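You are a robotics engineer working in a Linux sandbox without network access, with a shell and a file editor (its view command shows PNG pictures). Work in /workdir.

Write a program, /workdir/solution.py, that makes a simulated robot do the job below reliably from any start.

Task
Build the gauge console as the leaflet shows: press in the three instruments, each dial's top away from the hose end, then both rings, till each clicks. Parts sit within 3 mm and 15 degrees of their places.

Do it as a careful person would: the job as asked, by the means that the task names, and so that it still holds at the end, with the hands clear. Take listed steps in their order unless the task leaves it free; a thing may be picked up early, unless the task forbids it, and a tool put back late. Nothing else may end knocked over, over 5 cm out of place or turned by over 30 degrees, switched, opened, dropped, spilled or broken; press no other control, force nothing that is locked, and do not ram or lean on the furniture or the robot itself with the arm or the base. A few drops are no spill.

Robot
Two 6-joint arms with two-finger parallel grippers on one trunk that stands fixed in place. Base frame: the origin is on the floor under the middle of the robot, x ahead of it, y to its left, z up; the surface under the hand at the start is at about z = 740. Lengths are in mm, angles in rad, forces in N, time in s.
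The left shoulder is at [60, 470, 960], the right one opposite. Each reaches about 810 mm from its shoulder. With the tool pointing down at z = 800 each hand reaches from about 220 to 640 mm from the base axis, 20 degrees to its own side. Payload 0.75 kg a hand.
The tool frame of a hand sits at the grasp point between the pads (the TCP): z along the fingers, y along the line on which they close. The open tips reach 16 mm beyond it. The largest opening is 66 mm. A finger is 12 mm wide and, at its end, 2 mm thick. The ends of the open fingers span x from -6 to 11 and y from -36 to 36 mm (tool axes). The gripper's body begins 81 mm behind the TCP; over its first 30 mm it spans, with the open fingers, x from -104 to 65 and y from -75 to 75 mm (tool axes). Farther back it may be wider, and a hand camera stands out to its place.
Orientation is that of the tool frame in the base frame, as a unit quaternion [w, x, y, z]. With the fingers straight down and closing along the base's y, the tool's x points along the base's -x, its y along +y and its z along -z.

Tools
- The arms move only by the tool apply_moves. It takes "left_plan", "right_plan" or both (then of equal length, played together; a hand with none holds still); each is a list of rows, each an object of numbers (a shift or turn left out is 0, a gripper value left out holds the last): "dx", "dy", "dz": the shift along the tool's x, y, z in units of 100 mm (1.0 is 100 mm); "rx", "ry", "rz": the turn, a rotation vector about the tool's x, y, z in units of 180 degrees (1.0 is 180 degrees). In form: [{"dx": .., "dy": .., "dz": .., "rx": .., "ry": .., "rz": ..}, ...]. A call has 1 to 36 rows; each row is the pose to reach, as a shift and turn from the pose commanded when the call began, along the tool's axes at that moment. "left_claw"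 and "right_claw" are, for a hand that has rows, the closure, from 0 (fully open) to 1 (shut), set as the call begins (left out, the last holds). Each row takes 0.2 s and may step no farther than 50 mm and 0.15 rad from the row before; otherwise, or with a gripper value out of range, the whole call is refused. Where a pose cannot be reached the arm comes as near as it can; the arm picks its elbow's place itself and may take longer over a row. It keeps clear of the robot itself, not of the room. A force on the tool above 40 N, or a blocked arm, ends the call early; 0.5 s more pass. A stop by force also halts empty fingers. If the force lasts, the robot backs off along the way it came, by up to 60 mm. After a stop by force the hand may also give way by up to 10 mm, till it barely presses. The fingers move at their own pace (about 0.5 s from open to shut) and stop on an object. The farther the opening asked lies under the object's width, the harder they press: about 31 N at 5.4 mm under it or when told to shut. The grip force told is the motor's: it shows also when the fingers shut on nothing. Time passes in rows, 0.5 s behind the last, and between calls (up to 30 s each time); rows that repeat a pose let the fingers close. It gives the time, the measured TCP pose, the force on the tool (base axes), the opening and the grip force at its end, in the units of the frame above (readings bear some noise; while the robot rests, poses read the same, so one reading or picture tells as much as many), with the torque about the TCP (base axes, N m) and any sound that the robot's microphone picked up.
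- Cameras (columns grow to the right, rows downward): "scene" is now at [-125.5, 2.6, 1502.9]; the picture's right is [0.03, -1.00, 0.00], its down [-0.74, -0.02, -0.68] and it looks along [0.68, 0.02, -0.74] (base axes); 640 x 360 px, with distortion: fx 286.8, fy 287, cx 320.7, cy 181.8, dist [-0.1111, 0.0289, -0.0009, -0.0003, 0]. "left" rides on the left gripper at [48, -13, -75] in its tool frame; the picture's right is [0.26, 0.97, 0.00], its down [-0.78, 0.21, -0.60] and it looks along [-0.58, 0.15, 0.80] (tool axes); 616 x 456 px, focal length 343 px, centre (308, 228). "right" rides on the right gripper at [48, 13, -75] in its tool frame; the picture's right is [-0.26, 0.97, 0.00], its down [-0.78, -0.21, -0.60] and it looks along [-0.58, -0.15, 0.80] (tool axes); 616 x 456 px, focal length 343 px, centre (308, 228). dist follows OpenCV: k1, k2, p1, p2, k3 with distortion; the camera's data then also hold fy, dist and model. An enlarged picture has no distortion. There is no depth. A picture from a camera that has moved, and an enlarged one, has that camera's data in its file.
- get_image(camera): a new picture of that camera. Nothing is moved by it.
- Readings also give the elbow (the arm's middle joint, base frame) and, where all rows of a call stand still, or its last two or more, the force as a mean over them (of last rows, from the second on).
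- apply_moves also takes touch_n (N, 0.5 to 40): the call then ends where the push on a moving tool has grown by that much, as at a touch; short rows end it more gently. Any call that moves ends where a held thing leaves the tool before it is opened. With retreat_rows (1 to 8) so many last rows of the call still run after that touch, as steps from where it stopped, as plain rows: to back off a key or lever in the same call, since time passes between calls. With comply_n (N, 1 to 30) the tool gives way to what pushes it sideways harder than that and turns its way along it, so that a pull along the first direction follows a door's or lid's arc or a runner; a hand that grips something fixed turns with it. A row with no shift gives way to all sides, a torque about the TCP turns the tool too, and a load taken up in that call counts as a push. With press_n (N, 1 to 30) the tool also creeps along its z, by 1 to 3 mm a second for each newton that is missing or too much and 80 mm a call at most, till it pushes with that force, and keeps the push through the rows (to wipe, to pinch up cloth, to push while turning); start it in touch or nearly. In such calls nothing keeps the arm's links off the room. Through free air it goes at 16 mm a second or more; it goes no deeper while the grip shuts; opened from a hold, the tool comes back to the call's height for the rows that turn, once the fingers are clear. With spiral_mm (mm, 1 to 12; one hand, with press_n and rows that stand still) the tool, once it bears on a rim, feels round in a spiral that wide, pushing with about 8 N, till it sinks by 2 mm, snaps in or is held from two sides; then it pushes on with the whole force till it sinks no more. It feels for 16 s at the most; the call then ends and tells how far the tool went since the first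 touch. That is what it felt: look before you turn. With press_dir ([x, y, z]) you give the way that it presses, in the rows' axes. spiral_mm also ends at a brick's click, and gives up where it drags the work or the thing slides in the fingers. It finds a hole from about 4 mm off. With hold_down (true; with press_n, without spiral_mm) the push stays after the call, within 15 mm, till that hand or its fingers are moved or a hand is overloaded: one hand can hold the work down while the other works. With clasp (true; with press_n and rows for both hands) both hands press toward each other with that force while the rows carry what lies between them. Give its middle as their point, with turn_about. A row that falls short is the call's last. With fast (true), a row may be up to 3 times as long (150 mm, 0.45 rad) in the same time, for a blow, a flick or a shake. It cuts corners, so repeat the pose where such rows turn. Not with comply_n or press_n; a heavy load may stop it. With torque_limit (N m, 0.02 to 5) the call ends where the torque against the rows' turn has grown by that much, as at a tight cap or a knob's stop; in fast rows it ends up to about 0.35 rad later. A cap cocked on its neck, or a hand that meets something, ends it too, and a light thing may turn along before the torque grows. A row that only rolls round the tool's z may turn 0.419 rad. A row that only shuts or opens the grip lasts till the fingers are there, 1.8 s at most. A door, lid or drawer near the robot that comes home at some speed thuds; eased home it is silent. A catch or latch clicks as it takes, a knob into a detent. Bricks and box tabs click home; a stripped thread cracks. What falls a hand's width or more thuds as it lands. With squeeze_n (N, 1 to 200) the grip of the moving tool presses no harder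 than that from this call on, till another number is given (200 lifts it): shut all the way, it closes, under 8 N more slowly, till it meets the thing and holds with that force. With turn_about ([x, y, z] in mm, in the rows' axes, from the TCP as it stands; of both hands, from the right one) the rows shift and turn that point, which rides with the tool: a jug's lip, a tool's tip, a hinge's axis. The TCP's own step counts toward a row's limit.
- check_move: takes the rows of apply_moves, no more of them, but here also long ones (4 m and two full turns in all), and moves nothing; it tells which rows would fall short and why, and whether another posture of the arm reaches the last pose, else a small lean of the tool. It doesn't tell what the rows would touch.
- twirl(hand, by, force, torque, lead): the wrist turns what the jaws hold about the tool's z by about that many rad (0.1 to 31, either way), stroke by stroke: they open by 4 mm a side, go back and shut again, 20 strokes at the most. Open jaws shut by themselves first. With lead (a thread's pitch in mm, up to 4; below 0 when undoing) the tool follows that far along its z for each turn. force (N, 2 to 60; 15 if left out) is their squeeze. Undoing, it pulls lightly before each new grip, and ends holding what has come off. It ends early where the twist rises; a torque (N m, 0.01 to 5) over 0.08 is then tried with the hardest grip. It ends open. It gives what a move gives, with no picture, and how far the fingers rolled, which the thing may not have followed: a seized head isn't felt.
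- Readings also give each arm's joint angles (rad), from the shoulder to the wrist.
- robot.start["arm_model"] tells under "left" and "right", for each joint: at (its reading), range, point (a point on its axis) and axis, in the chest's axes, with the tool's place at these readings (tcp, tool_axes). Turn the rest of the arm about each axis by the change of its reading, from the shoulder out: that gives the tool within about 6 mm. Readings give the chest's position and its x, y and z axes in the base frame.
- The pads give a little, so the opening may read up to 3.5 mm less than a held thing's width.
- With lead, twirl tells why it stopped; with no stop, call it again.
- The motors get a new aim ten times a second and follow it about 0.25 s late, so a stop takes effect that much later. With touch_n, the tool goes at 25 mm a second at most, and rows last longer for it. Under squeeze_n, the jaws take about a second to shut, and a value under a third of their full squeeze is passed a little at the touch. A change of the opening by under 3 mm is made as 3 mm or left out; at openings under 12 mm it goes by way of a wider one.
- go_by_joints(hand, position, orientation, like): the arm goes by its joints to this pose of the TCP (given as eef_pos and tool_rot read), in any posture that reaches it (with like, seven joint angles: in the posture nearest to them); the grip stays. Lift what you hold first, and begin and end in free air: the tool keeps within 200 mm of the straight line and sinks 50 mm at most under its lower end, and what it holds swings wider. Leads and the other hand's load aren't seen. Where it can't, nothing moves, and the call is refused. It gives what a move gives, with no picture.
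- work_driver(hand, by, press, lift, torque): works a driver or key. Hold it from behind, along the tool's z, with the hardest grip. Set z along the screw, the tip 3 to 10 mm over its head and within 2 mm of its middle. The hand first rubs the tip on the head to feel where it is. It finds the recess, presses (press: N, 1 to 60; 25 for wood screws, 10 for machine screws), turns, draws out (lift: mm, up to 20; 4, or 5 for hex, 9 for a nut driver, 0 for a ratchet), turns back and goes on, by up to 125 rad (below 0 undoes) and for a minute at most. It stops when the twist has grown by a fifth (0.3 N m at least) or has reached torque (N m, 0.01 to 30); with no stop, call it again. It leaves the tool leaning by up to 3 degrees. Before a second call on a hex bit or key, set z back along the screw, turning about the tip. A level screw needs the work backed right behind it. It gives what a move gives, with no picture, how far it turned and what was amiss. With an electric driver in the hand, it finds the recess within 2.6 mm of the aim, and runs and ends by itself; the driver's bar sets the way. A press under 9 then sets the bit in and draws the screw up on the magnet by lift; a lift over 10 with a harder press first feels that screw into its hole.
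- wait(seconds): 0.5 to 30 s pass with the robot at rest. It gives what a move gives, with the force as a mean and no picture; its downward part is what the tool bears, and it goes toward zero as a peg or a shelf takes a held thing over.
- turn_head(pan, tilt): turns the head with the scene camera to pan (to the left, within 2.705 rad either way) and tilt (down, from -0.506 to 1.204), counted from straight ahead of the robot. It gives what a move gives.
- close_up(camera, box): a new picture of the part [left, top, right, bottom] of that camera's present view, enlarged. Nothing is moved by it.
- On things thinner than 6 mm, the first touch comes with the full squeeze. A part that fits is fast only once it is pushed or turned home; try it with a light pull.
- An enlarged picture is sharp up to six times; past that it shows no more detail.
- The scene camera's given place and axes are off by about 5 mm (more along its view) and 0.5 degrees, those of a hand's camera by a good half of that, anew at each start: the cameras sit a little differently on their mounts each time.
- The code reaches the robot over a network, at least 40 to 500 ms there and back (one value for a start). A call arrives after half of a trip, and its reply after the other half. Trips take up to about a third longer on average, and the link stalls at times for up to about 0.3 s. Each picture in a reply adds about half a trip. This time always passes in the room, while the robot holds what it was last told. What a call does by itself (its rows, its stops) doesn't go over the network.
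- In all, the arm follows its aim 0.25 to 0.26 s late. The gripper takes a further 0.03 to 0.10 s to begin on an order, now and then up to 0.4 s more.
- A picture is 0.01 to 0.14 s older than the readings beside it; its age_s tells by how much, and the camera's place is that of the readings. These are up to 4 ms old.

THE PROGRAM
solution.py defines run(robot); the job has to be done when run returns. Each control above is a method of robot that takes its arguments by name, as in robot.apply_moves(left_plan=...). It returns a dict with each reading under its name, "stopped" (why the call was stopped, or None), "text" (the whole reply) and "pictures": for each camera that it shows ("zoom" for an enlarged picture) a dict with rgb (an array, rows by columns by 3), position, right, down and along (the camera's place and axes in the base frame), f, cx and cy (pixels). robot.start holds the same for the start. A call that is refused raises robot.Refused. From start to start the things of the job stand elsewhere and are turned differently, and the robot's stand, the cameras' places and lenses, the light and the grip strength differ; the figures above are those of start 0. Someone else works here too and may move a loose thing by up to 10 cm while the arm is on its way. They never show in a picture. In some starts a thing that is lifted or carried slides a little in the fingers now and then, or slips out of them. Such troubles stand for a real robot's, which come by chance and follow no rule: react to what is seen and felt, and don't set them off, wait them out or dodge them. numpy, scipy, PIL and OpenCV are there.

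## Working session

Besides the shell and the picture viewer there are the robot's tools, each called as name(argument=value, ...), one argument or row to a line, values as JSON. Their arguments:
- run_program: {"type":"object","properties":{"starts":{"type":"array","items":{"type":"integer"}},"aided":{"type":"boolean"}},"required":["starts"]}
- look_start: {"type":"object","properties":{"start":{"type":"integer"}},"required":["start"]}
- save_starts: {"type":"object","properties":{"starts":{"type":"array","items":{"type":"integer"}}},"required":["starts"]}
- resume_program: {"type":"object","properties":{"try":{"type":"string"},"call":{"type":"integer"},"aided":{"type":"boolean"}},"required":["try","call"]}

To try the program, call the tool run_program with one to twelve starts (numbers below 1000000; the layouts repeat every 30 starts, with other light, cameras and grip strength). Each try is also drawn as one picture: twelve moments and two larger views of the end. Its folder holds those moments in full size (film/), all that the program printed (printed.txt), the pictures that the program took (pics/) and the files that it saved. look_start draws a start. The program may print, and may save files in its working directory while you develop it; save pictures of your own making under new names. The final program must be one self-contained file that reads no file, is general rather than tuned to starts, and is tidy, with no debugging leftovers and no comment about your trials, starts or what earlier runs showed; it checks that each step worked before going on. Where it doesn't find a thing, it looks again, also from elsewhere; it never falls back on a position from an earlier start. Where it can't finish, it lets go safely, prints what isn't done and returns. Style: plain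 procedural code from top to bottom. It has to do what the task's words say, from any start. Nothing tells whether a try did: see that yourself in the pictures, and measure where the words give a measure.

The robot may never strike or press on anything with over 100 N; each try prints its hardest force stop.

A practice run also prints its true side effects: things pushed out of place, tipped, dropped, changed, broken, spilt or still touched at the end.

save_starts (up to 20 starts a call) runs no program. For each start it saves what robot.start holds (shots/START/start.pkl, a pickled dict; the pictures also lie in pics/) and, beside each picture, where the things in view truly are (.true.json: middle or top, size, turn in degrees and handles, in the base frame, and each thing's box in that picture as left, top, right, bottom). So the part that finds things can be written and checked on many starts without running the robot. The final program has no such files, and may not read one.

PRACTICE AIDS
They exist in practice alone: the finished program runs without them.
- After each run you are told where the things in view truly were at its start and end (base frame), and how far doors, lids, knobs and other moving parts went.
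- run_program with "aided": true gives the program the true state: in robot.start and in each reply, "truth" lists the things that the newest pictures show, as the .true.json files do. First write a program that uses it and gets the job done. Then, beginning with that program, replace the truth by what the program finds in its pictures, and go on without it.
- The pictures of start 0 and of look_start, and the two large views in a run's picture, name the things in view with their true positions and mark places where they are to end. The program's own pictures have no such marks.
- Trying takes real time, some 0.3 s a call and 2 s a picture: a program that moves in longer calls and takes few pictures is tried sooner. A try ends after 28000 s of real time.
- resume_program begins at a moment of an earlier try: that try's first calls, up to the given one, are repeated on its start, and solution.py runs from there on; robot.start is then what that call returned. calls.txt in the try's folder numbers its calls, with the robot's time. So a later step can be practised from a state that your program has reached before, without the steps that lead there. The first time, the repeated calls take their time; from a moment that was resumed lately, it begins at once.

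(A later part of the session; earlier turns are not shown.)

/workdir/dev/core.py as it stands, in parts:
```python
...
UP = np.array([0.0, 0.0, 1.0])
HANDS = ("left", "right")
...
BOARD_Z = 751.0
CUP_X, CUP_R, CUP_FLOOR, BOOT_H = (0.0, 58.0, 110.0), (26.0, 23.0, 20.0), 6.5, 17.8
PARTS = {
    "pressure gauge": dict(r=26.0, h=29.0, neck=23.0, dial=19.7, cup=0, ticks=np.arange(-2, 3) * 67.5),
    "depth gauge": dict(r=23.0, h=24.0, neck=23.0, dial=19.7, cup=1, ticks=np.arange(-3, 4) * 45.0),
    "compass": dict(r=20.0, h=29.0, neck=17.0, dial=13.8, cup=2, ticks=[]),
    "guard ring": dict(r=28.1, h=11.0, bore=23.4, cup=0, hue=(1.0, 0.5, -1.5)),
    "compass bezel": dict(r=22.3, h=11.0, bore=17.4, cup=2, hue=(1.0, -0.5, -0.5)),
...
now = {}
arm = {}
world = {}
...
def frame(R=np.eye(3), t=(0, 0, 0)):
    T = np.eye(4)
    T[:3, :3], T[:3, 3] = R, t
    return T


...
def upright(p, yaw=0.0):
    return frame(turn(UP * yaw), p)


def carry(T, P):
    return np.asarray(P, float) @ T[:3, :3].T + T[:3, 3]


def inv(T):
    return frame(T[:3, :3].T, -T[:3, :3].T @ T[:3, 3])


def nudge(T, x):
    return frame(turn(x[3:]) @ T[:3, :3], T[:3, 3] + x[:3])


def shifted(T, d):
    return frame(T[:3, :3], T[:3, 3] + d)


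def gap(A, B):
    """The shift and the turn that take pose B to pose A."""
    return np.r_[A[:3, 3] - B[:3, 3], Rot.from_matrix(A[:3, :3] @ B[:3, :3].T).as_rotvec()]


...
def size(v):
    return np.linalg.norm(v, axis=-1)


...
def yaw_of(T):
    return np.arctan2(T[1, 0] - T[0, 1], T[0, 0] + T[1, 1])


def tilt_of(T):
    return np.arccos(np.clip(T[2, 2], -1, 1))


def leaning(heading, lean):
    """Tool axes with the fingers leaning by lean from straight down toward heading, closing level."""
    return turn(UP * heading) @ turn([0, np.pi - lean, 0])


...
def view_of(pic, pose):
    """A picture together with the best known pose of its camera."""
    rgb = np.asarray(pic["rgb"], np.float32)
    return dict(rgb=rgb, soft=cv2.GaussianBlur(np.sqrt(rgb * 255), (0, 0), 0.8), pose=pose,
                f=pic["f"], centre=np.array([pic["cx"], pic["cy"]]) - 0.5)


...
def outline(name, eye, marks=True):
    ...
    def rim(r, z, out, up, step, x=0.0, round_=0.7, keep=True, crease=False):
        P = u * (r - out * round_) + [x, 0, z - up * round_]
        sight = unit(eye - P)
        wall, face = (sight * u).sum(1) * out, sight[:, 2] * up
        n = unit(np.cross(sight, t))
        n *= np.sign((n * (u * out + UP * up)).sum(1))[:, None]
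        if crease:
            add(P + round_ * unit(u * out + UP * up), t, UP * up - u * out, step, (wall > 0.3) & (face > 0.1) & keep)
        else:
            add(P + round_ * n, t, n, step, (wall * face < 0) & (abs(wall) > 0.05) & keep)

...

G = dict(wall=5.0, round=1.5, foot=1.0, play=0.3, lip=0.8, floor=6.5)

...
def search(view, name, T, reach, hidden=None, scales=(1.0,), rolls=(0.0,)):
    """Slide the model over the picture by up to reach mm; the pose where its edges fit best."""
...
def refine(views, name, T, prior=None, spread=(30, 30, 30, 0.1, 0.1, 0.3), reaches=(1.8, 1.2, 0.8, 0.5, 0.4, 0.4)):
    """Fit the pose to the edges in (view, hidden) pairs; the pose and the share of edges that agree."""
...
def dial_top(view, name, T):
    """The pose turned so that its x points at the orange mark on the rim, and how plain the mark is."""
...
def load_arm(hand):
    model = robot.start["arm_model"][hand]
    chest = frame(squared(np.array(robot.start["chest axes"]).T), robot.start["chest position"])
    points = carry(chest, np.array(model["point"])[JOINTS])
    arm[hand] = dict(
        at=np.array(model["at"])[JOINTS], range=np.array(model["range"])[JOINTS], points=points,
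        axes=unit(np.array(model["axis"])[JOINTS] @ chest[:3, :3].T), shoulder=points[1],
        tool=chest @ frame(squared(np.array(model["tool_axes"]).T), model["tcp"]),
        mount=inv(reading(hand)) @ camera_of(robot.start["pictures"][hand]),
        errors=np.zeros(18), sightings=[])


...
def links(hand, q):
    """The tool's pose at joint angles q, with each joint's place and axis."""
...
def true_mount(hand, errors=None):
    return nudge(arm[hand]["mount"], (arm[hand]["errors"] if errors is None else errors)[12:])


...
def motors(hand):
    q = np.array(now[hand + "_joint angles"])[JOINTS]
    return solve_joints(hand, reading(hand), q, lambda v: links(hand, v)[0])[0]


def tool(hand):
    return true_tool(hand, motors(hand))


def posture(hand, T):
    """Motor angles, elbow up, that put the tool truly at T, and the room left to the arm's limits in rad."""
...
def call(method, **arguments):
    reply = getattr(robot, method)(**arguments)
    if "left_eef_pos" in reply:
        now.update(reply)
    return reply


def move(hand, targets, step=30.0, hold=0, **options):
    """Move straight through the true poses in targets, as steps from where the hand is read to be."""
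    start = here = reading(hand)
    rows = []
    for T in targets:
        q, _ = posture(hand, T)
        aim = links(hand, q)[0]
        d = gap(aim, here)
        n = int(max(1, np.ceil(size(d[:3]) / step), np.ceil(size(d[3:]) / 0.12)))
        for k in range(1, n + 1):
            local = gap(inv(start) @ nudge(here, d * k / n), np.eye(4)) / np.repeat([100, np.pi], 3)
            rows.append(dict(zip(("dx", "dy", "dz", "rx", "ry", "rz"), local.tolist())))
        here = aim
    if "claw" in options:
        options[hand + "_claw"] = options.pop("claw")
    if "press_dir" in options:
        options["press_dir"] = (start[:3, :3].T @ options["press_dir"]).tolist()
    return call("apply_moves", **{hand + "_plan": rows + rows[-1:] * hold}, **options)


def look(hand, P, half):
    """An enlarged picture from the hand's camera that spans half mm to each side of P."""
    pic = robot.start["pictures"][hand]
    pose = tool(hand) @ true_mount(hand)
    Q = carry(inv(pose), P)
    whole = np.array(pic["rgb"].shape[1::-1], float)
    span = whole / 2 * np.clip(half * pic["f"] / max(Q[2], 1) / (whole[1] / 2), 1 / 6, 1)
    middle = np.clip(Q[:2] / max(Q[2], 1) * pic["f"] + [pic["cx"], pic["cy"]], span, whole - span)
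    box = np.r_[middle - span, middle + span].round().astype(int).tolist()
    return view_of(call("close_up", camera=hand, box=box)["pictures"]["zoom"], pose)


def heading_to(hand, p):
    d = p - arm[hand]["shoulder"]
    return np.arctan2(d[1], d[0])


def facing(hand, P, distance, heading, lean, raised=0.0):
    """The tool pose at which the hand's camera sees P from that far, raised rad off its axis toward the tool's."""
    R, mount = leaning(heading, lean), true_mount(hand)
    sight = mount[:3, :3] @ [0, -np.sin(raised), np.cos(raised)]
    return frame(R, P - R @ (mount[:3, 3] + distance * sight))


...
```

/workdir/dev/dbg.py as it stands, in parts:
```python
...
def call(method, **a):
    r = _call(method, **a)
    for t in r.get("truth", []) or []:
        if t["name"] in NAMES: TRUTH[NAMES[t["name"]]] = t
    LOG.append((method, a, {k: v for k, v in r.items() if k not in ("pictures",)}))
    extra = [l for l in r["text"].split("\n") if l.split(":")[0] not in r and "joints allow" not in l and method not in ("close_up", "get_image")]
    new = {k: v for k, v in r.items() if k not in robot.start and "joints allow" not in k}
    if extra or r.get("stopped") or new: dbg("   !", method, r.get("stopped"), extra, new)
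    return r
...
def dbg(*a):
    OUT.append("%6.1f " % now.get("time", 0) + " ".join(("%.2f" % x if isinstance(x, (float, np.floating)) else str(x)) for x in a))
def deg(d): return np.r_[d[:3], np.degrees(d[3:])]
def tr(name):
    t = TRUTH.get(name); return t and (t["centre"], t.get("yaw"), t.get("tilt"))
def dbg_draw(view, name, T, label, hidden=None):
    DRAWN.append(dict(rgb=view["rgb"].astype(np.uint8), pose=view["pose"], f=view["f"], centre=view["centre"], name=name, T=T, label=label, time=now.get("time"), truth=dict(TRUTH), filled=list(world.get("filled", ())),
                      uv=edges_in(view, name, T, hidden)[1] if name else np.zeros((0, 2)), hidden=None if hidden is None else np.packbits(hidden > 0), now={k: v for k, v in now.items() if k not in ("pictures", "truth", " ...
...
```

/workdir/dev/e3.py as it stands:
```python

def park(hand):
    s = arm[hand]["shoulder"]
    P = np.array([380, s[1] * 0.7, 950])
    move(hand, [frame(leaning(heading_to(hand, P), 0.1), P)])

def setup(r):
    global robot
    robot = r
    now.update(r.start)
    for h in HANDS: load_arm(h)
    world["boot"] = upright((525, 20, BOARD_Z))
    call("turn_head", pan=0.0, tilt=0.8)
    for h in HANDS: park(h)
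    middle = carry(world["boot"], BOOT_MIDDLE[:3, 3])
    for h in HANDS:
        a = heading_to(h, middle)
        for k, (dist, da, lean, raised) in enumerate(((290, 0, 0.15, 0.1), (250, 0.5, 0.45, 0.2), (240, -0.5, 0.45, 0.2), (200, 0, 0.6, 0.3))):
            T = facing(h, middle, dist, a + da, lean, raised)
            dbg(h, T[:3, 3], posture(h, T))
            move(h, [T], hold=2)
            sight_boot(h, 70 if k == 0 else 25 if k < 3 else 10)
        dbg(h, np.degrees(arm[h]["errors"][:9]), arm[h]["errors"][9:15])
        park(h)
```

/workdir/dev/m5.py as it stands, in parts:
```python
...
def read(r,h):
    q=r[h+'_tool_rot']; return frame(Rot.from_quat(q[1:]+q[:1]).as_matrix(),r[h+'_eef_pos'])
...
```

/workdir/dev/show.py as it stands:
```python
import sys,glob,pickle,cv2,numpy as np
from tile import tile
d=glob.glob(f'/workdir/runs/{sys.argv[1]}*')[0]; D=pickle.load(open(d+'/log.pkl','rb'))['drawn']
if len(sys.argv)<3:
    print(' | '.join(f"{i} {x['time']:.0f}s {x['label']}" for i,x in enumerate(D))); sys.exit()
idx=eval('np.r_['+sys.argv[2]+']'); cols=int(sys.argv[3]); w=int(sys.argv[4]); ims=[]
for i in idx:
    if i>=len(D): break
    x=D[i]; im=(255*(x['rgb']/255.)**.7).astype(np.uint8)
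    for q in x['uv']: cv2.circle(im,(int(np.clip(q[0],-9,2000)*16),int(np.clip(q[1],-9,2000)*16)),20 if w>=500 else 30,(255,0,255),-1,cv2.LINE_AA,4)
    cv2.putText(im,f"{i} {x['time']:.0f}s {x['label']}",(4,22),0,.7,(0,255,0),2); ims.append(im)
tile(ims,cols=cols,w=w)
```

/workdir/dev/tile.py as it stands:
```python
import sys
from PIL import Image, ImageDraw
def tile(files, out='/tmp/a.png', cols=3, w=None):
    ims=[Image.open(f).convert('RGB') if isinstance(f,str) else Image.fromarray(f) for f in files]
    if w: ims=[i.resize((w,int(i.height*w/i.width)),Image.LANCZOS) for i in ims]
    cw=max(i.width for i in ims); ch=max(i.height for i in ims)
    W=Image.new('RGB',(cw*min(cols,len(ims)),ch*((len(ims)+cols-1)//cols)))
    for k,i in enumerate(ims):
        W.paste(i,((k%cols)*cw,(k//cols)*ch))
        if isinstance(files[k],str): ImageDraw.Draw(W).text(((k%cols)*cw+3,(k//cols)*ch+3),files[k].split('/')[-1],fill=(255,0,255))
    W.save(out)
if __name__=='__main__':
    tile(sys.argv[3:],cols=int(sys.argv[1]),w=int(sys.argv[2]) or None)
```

View /tmp/a.png

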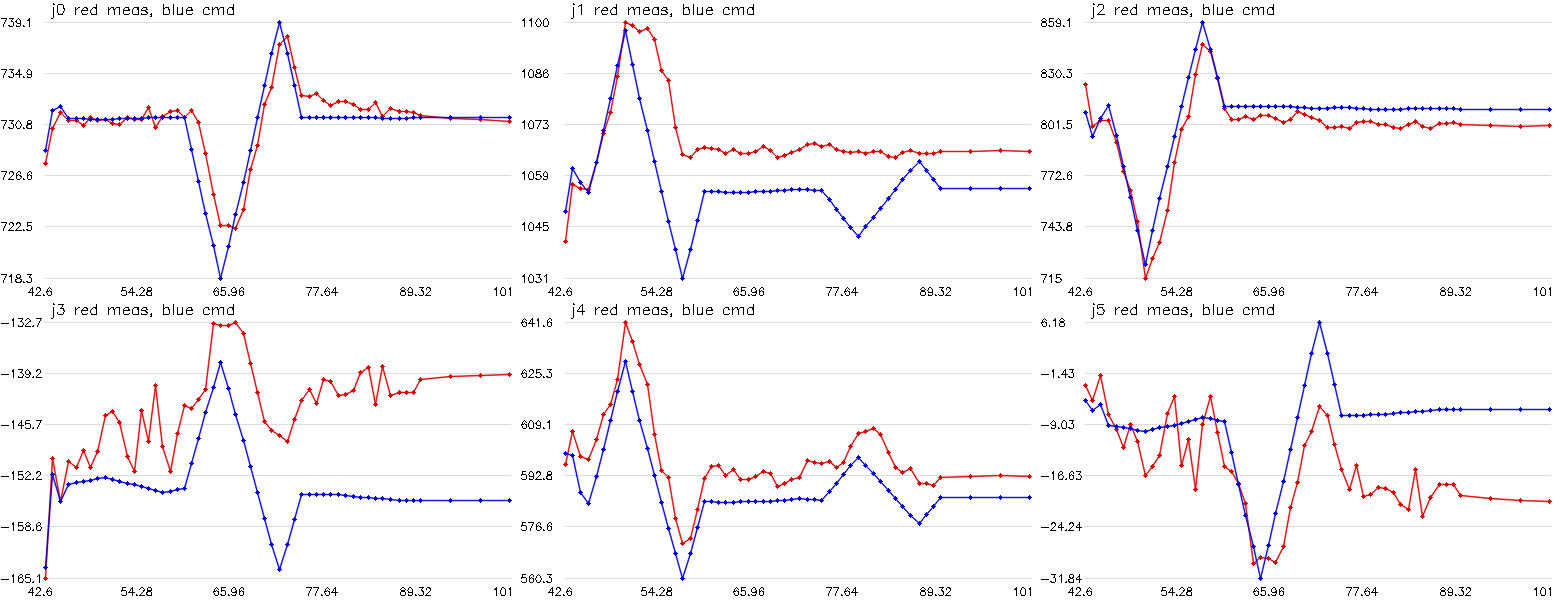

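```bash
cd /workdir/dev; python3 - <<'EOF'
s=open('core.py').read()
s=s.replace('G = dict(wall=5.0, round=1.5, foot=1.0, play=0.3, lip=0.8, floor=6.5)','G = dict(wall=5.2, round=0.0, foot=1.5, play=0.33, lip=0.1, floor=6.3)').replace('6.5, 17.8','6.3, 17.1')
a=s.index('def move(hand'); b=s.index('def look(hand')
s=s[:a]+'''def move(hand, targets, step=30.0, hold=0, claw=None, fine=False, **options):
    """Move straight through the true poses in targets, allowing for each joint's friction."""
    a = arm[hand]
    began = q = motors(hand)
    lag = a["lag"].copy()
    start = here = links(hand, q + lag)[0]
    rows = []
    for T in targets:
        goal = posture(hand, T)[0]
        way = np.sign(goal - q) * (abs(goal - q) > STILL)
        lag = np.where(way == 0, lag, a["sag"] + way * a["play"] * (0.85 if fine else 1.0))
        aim, q = links(hand, goal + lag)[0], goal
        d = gap(aim, here)
        n = int(max(1, np.ceil(size(d[:3]) / step), np.ceil(size(d[3:]) / 0.12)))
        for k in range(1, n + 1):
            local = gap(inv(start) @ nudge(here, d * k / n), np.eye(4)) / np.repeat([100, np.pi], 3)
            rows.append(dict(zip(("dx", "dy", "dz", "rx", "ry", "rz"), local.tolist())))
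        here = aim
    if claw is not None:
        options[hand + "_claw"] = claw
    if "press_dir" in options:
        options["press_dir"] = (start[:3, :3].T @ options["press_dir"]).tolist()
    reply = call("apply_moves", **{hand + "_plan": rows + rows[-1:] * hold}, **options)
    ended = motors(hand)
    a["lag"] = lag + q - ended
    went = (abs(ended - began) > 3 * STILL) & (way * (ended - began) > 0)
    if reply["stopped"] or "press_n" in options:
        a["lag"] = a["sag"] + a["play"] * np.sign(ended - began)
    else:
        turned = went & (way == -a["way"]) & (size(ended - began) < 0.3)
        seen = way * (a["lag"] - a["sag"])
        a["play"] = np.where(turned, np.clip(0.7 * a["play"] + 0.3 * seen, 0.4 * PLAY, 2 * PLAY), a["play"])
        a["sag"] = np.where(went, a["lag"] - way * a["play"], a["sag"])
        a["way"] = np.where(went, way, a["way"])
    dbg("  mv", hand[0], "err", deg(gap(tool(hand), targets[-1])).round(1), "way", way.astype(int), "lag", (1e3 * a["lag"]).round().astype(int), "F", now[hand + "_contact_force"])
    return reply


PLAY = np.array([0.0025, 0.016, 0.009, 0.004, 0.004, 0.004])
STILL = np.array([0.0004, 0.0007, 0.001, 0.004, 0.002, 0.004])


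def hand_balls(hand, T, opening):
    """The hand and forearm at tool pose T as rows of middle and radius."""
    rows = [(48, 13 * np.sign(arm[hand]["mount"][1, 3]), -80, 16), (0, 0, -100, 32), (35, 0, -105, 24), (-82, 0, -108, 30),
            (-45, 0, -130, 22), (0, 0, -145, 38), (0, 0, -195, 40)]
    for side in (-1, 1):
        rows += [(3, side * (opening / 2 + y), z, r) for y, z, r in ((1, 12, 5), (3, 2, 7), (6, -12, 10), (11, -32, 14), (17, -58, 19))]
        rows += [(0, side * 48, -98, 27), (25, side * 35, -100, 22)]
    rows = np.array(rows, float)
    return np.c_[carry(T, rows[:, :3]), rows[:, 3]]


def arm_balls(hand, T, opening):
    places = links(hand, posture(hand, T)[0])[1]
    fore = places[4] + np.outer(np.linspace(0.15, 1, 7), places[2] - places[4])
    return np.vstack([hand_balls(hand, T, opening), np.c_[fore, np.full(7, 38.0)]])


def clearance(A, B):
    return (size(A[:, None, :3] - B[:, :3]) - A[:, None, 3] - B[:, 3]).min()


def other(hand):
    return HANDS[1 - HANDS.index(hand)]


def watching(hand, P, busy):
    """A pose from which this hand's camera has a free view of P, clear of the other arm's balls."""
    best, radial = (-np.inf, None), heading_to(hand, P)
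    for distance in (230, 270, 320):
        for swing in np.radians([-45, -30, -15, 0, 15, 30, 45, 60]) * -np.sign(arm[hand]["shoulder"][1]):
            for lean in (0.2, 0.35, 0.5):
                T = facing(hand, P, distance, radial + swing, lean, 0.25)
                if posture(hand, T)[1] < 0.2:
                    continue
                eye = carry(T, true_mount(hand)[:3, 3])
                along = np.linspace(0.2, 1, 17)[:, None]
                free = clearance(np.hstack([P + along * (eye - P), 28 * (1 - along)]), busy)
                room = clearance(arm_balls(hand, T, 66), busy)
                score = min(free, 12) + min(room - 50, 0) - distance / 30 - 10 * abs(lean - 0.3)
                if room > 25 and score > best[0]:
                    best = (score, T, free, room, distance, swing, lean)
    dbg("watch", best[0], best[2:])
    return best[1]


GRIP = np.array([3.0, 0.0, 11.0])


def grasp_pose(name, foot, heading, lean):
    """The tool pose that holds the part whose underside's middle is at foot."""
    R = leaning(heading, lean)
    return frame(R, foot + UP * (8.7 if "bore" in PARTS[name] else 20.0) - R @ GRIP)


'''+s[b:]
s=s.replace('errors=np.zeros(18), sightings=[])','errors=np.zeros(18), sightings=[], lag=np.zeros(6), sag=np.array([0, -0.018, 0, 0, 0, 0]), play=PLAY.copy(), way=np.zeros(6))')
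s=s.replace('        P = u * (r - out * round_)','        P = u * (r - out * round_)')
open('core.py','w').write(s)
s=open('dbg.py').read()
s=s.replace('''and "joints allow" not in k}''','''and "joints allow" not in k and "mean force" not in k and "cx and" not in k}''')
open('dbg.py','w').write(s)
EOF
cat > e4.py <<'EOF'

def see(hand, name, T, reach=8, half=None):
    part = PARTS[name]
    view = look(hand, carry(T, UP * part["h"] / 2), half or part["r"] + 12 + reach)
    T = search(view, name, T, reach)
    T, share = refine([(view, None)], name, T, spread=(10, 10, 10, .05, .05, .001)) if "bore" in part else refine([(view, None)], name, dial_top(view, name, T)[0], spread=(10, 10, 10, .05, .05, .1))
    dbg_draw(view, name, T, "%s %.2f" % (name, share))
    return T, share

def plain(hand, tag):
    p = call("get_image", camera=hand)["pictures"][hand]
    dbg_draw(view_of(p, tool(hand) @ true_mount(hand)), None, None, tag)

def run(r):
    setup(r)
    h, name, lean = "left", "pressure gauge", 0.45
    o = other(h)
    part = PARTS[name]
    seat = world["boot"] @ upright((CUP_X[part["cup"]], 0, CUP_FLOOR))
    c, yaw, _ = tr(name)
    T = upright((c[0], c[1], BOARD_Z), np.radians(yaw + 90))
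    put = heading_to(h, seat[:3, 3])
    G_ = grasp_pose(name, T[:3, 3], put + yaw_of(T), lean)
    move(h, [shifted(G_, UP * 90)])
    move(h, [shifted(G_, UP * 38 - 15 * G_[:3, 2])], hold=1)
    T, share = see(h, name, T)
    dbg("part", T[:3, 3], np.degrees(yaw_of(T)), np.degrees(tilt_of(T)), tr(name))
    G_ = grasp_pose(name, T[:3, 3], put + yaw_of(T), lean)
    move(h, [shifted(G_, UP * 12)], step=15)
    move(h, [G_], step=6)
    move(h, [G_], fine=True)
    plain(h, "open")
    move(h, [tool(h)], claw=1, hold=4)
    dbg("width", now[h + "_gripper_width"], now[h + "_finger_force"], tr(name))
    held = inv(tool(h)) @ T
    move(h, [shifted(tool(h), UP * 45)], step=15)
    plain(h, "lifted")
    hover = shifted(seat, UP * (BOOT_H - CUP_FLOOR + 5))
    W = watching(o, hover[:3, 3] + UP * 15, arm_balls(h, hover @ inv(held), 52))
    move(o, [W], hold=2)
    view = look(o, carry(world["boot"], [30, 0, 10]), 75)
    B, share = refine([(view, None)], "boot", search(view, "boot", world["boot"], 12))
    dbg_draw(view, "boot", B, "%.2f" % share)
    dbg("boot by watcher", deg(gap(B, world["boot"])))
    fix = world["boot"] @ inv(B)
    move(h, [shifted(hover, UP * 25) @ inv(held)], step=20)
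    def measure(tag):
        P, share = see(o, name, inv(fix) @ tool(h) @ held, 8)
        P = fix @ P
        dbg(tag, "part-seat", deg(gap(P, seat)), "model", deg(gap(tool(h) @ held, seat))[:3], "%.2f" % share, tr(name))
        return P
    move(h, [shifted(hover, UP * 5) @ inv(held)], step=10)
    for k in range(3):
        held = inv(tool(h)) @ measure("hover")
        move(h, [hover @ inv(held)], fine=True)
    held = inv(tool(h)) @ measure("hover")
    plain(h, "hover")
    for z in (13, 10, 7, 4, 1):
        move(h, [shifted(seat, UP * z) @ inv(held)], step=3, hold=2, fine=True)
        measure("down %d" % z)
    plain(h, "down")
    for n in (10, 20, 30):
        rep = move(h, [tool(h)], hold=6, press_n=n, press_dir=-UP)
        measure("press %d" % n)
    move(h, [tool(h)], claw=0, hold=4)
    measure("open")
    move(h, [shifted(tool(h), UP * 50)], step=15)
    see(o, name, inv(fix) @ seat)
    dbg(tr(name))
EOF
cat core.py e3.py e4.py dbg.py > ../solution.py
```

```text
(no output)
```

run_program(
  starts=[1],
  aided=true,
)

```text
start 1: the program ran to its end; ended at 81 s after 64 calls; force stops 1, the hardest at 40 N; side effects: none; picture: runs/008_start1/film.png
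truly, at the start (base frame, mm): pressure gauge capsule middle [530.0, 145.0, 765.0], turned -40.0 degrees; depth gauge capsule middle [510.0, -100.0, 763.0], turned -155.0 degrees; compass capsule middle [565.0, -175.0, 765.0], turned -60.0 degrees; gauge guard ring middle [590.0, 225.0, 756.0], turned 90.0 degrees; compass bezel middle [610.0, -95.0, 756.0], turned 90.0 degrees; console boot middle [560.0, 20.0, 760.0], turned -90.0 degrees; console job board middle [565.0, 20.0, 750.0], turned -90.0 degrees
truly, at the end (base frame, mm): pressure gauge capsule middle [527.0, 17.0, 772.0], turned -90.0 degrees; depth gauge capsule middle [510.0, -100.0, 763.0], turned -155.0 degrees; compass capsule middle [565.0, -175.0, 765.0], turned -60.0 degrees; gauge guard ring middle [590.0, 225.0, 756.0], turned 90.0 degrees; compass bezel middle [610.0, -95.0, 756.0], turned 90.0 degrees; console boot middle [562.0, 18.0, 760.0], turned -89.0 degrees; console job board middle [565.0, 20.0, 750.0], turned -90.0 degrees; gauge console leaflet middle [823.0, 3.0, 873.0], turned -89.0 degrees; blue hose plug middle [607.0, -373.0, 747.0], turned -90.0 degrees; blue hose middle [502.0, -405.0, 744.0]; blue hose plug middle [607.0, -437.0, 747.0], turned -90.0 degrees
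```

```bash
cd /workdir; d=$(ls -d runs/* | tail -1); echo $d; grep -v "array(" $d/dbg.txt | cut -c1-200 | awk '$1>37 || /sight/'; cd dev; python3 show.py $(basename $d) 8:28 5 380
```

```text
runs/008_start1
   8.6 sight left 0.75 was off [12.12  4.93 -5.78  4.69 -5.15 -4.28] worst 0.23
  13.5 sight left 0.73 was off [ 4.1   1.79  7.54  2.08 -0.17  0.67] worst 2.61
  16.9 sight left 0.75 was off [-5.01 -3.77 -0.8   0.81  0.63 -0.36] worst 3.75
  19.4 sight left 0.69 was off [-0.25 -0.8   0.28  0.51  0.67 -0.27] worst 4.14
  25.8 sight right 0.87 was off [-4.4   1.18 -5.27  0.15  0.8   2.53] worst 0.09
  31.1 sight right 0.87 was off [-1.36  3.35 -0.38 -0.02  0.24  0.33] worst 0.58
  34.5 sight right 0.86 was off [ 0.7  -0.47  0.62 -0.28  0.13  0.07] worst 0.85
  37.1   mv r err [ 2.2 -5.4 -0.4 -0.2  0.6 -0.7] way [-1 -1  1  1 -1 -1] lag [  4 -30  14   2 -16  -6] F [4.1, 3.6, -1.8]
  37.1 sight right 0.87 was off [ 0.52 -0.41  0.09 -0.16  0.16  0.08] worst 0.87
  37.1 right [ 0.28 -0.29  0.13 -0.85 -0.71  2.83  0.1   0.01  0.1 ] [-1.14  1.28  0.96  0.67  0.79 -1.08]
  40.4   mv r err [-1.8  5.4  3.   0.9 -0.7  0.2] way [-1 -1  1  0  1 -1] lag [ -7 -17   9  -9   3  -9] F [2.8, 1.1, 0.7]
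  42.7   mv l err [ 0.7 -2.8 -4.   0.1  0.1 -0.2] way [ 1  1 -1 -1 -1  1] lag [  1   5   1 -17  -2  12] F [-3.2, 2.3, -0.3]
  43.9   mv l err [0.2 2.7 0.3 0.5 0.1 0.2] way [ 1  1  1 -1 -1  1] lag [  3   7  18 -14  -9  12] F [0.1, 0.1, 0.8]
  43.9 part [531.91 143.3  754.57] 50.15 0.67 ([530.0, 145.0, 765.0], -40.0, 0)
  45.2   mv l err [ 0.8 -0.6  0.3  0.2  0.1 -0.1] way [-1  1 -1 -1 -1  1] lag [ -2   2  10 -18 -17  21] F [-2.8, 1.8, 1.2]
  46.4   mv l err [ 2.  -0.9 -0.3 -0.2 -0.3  0.4] way [ 0  1  1 -1 -1  1] lag [ -2  -3  31 -14 -17  11] F [0.6, -0.8, 1.4]
  47.1   mv l err [ 1.4 -2.2  2.5 -0.3 -0.1 -0.7] way [ 0 -1  1  0  0 -1] lag [ -1 -31  27 -22 -14  21] F [2.5, -2.2, -1.7]
  47.1    ! get_image None [] {'taken': ''}
  49.1   mv l err [-0.   1.3  1.  -0.  -0.1  0.2] way [0 0 0 0 0 0] lag [  0 -27  21 -19 -13  15] F [1.3, -0.3, 0.0]
  49.1 width 50.50 29.20 ([530.0, 144.0, 766.0], -40.0, 0)
  50.5   mv l err [-1.5 -0.8 -3.4 -0.5  0.4  0.4] way [ 0 -1 -1  1  1 -1] lag [  0 -35  10 -15  -3  15] F [-0.9, -0.3, -3.7]
  50.5    ! get_image None [] {'taken': ''}
  50.5 watch -0.16 (np.float64(10.841458817771827), np.float64(73.40437245477759), 270, np.float64(1.0471975511965976), 0.5)
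  54.4   mv r err [ 4.8 -0.9 -4.5 -0.2 -0.   0.3] way [ 1  1 -1  1  1 -1] lag [  2 -34  73   5 -32 -17] F [-4.7, -2.0, -1.2]
  54.4 boot by watcher [ 0.25 -0.26 -0.21  0.01 -0.    0.06]
  56.7   mv l err [ 0.6 -0.3 -0.5  0.1 -0.2  0.2] way [ 1  1 -1  1 -1 -1] lag [  1  -8  12  -6 -14   6] F [-3.8, 4.3, -1.5]
  57.9   mv l err [-2.   1.2 -3.3  0.4  0.6  0. ] way [-1  1  1  1 -1 -1] lag [ -4 -11  26  -8 -20   6] F [-1.8, 1.5, -0.9]
  57.9 hover part-seat [-2.47  0.98 15.16 -0.38  0.38  0.99] model [-2.34  1.39 17.49] 0.56 ([522.0, 20.0, 787.0], -90.0, 0)
  58.8   mv l err [-0.4  0.1  1.  -0.2 -0.   0.4] way [-1  1 -1  0  1 -1] lag [-5 -8  4 -7 -3 -2] F [-3.4, 5.0, -0.2]
  58.8 hover part-seat [-0.4  -0.06 16.85 -0.21  0.14  0.29] model [-0.37 -0.02 16.83] 0.52 ([524.0, 19.0, 789.0], -90.0, 0)
  59.7   mv l err [ 0.4 -0.2  1.7 -0.3  0.3  0.1] way [ 0  1 -1  0  0 -1] lag [ -3  -9  10 -15  -8   9] F [-3.3, 4.3, -1.0]
  59.7 hover part-seat [ 0.29  0.21 16.79 -0.08  0.3   0.32] model [ 0.19 -0.39 17.45] 0.55 ([525.0, 19.0, 789.0], -90.0, 0)
  60.8   mv l err [ 0.9  0.5  1.1  0.2 -0.1 -0.2] way [ 1 -1  1  0 -1  0] lag [  2 -38  35 -13 -25  12] F [2.2, -2.3, -3.0]
  60.8 hover part-seat [ 1.21  0.14 17.34  0.1  -0.14 -0.23] model [ 0.98  0.66 16.89] 0.52 ([526.0, 19.0, 790.0], -91.0, 0)
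  60.8    ! get_image None [] {'taken': ''}
  63.4   mv l err [-0.9  0.5 -2.1  0.1  0.2  0. ] way [ 1  1  1  0 -1  1] lag [  0 -12  23 -13 -15   8] F [-2.2, 2.2, 0.0]
  63.4 down 13 part-seat [-0.8  -0.1  11.23  0.06 -0.11 -1.05] model [-1.02  0.62 10.95] 0.51 ([524.0, 20.0, 783.0], -91.0, 0)
  65.1   mv l err [ 2.9 -3.   4.6 -0.3 -0.4 -0.1] way [ 0  1 -1  0 -1  0] lag [  0 -20  34 -11 -24   9] F [0.8, -0.2, -1.4]
  65.1 down 10 part-seat [ 2.81 -2.26 14.   -0.07 -0.49 -0.71] model [ 3.18 -3.15 14.57] 0.51 ([528.0, 16.0, 787.0], -91.0, 1)
  66.9   mv l err [-0.5  1.1  0.1  0.4  0.1 -0.1] way [-1 -1  1  0 -1  0] lag [ -4 -47  41  -8 -22   8] F [5.6, -5.9, -2.0]
  66.9 down 7 part-seat [ 0.01  0.45  7.72 -0.54 -0.77 -0.19] model [-0.59  1.34  7.07] 0.58 ([524.0, 20.0, 779.0], -91.0, 1)
  69.4   mv l err [-0.8  2.3 -1.2  0.2  0.1  0.2] way [ 0  1  1  0 -1  0] lag [ -3 -17  26  -6 -15   6] F [-0.1, 0.9, -0.9]
  69.4 down 4 part-seat [-0.44  1.14  3.54 -0.82 -0.86 -0.84] model [-0.9   2.37  2.83] 0.54 ([524.0, 22.0, 775.0], -90.0, 1)
  71.2   mv l err [ 0.2  0.6  4.3 -0.   0.   0.1] way [ 1  1 -1  0  0  0] lag [  1 -14  19  -7 -23   6] F [-5.4, 5.6, -0.3]
  71.2 down 1 part-seat [ 0.6  -0.68  6.24 -0.98 -0.93 -1.06] model [0.2  0.6  5.29] 0.54 ([525.0, 20.0, 778.0], -91.0, 1)
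  71.2    ! get_image None [] {'taken': ''}
  73.4   mv l err [ 1.6 -2.5 -5.1 -0.5 -0.4 -0.1] way [0 0 0 0 0 0] lag [  0 -14  19  -6 -15   6] F [-8.7, 8.6, 10.0]
  73.4 press 10 part-seat [ 1.75 -3.3   0.92 -0.16  0.22 -0.01] model [ 2.05 -2.24  0.17] 0.52 ([526.0, 17.0, 772.0], -91.0, 0)
  75.5   mv l err [ 2.4 -2.3 -3.7 -0.6 -0.8 -0.1] way [0 0 0 0 0 0] lag [  0 -14  26 -10 -15   6] F [-12.6, 12.9, 17.9]
  75.5 press 20 part-seat [ 2.23 -3.85  0.87 -0.03  0.29 -0.4 ] model [ 4.93 -4.91 -3.45] 0.47 ([526.0, 17.0, 772.0], -90.0, 1)
  77.7    ! apply_moves None [] {'heard': 'snap'}
  77.7   mv l err [ 3.2 -2.8 -8.  -0.4 -0.7  0.2] way [0 0 0 0 0 0] lag [  0 -14  19 -10 -15   9] F [-15.8, 16.0, 25.3]
  77.7 press 30 part-seat [  2.28  -3.88  -4.88  -2.75   0.43 115.34] model [  8.59  -7.93 -11.38] 0.21 ([527.0, 17.0, 770.0], -90.0, 0)
  78.7    ! apply_moves stopped in row 1 (left hand): the force on the tool passed its limit at 40 N (the readings are from after the stop); the commanded pose is now the measured one [] {'stops so fa
  78.7   mv l err [-3.7 -5.5  0.7 -0.9  0.3  0.1] way [0 0 0 0 0 0] lag [  0 -14  19  -6 -15   9] F [-1.9, 2.5, 4.0]
  78.7 open part-seat [ 3.11 -7.9  -6.24  0.39 -1.31 22.99] model [  4.73 -14.02 -10.72] 0.19 ([527.0, 17.0, 770.0], -90.0, 0)
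  80.4    ! apply_moves None [] {'stops so far': '1, the hardest at 40 N'}
  80.4   mv l err [-2.   3.8 -0.2  0.8  0.2 -0.1] way [ 0 -1 -1  0  1  0] lag [  0 -34   3   2 -10   8] F [0.1, -0.1, -1.4]
  80.4 ([527.0, 17.0, 772.0], -90.0, 0)
  80.4 cpu 10.72
```

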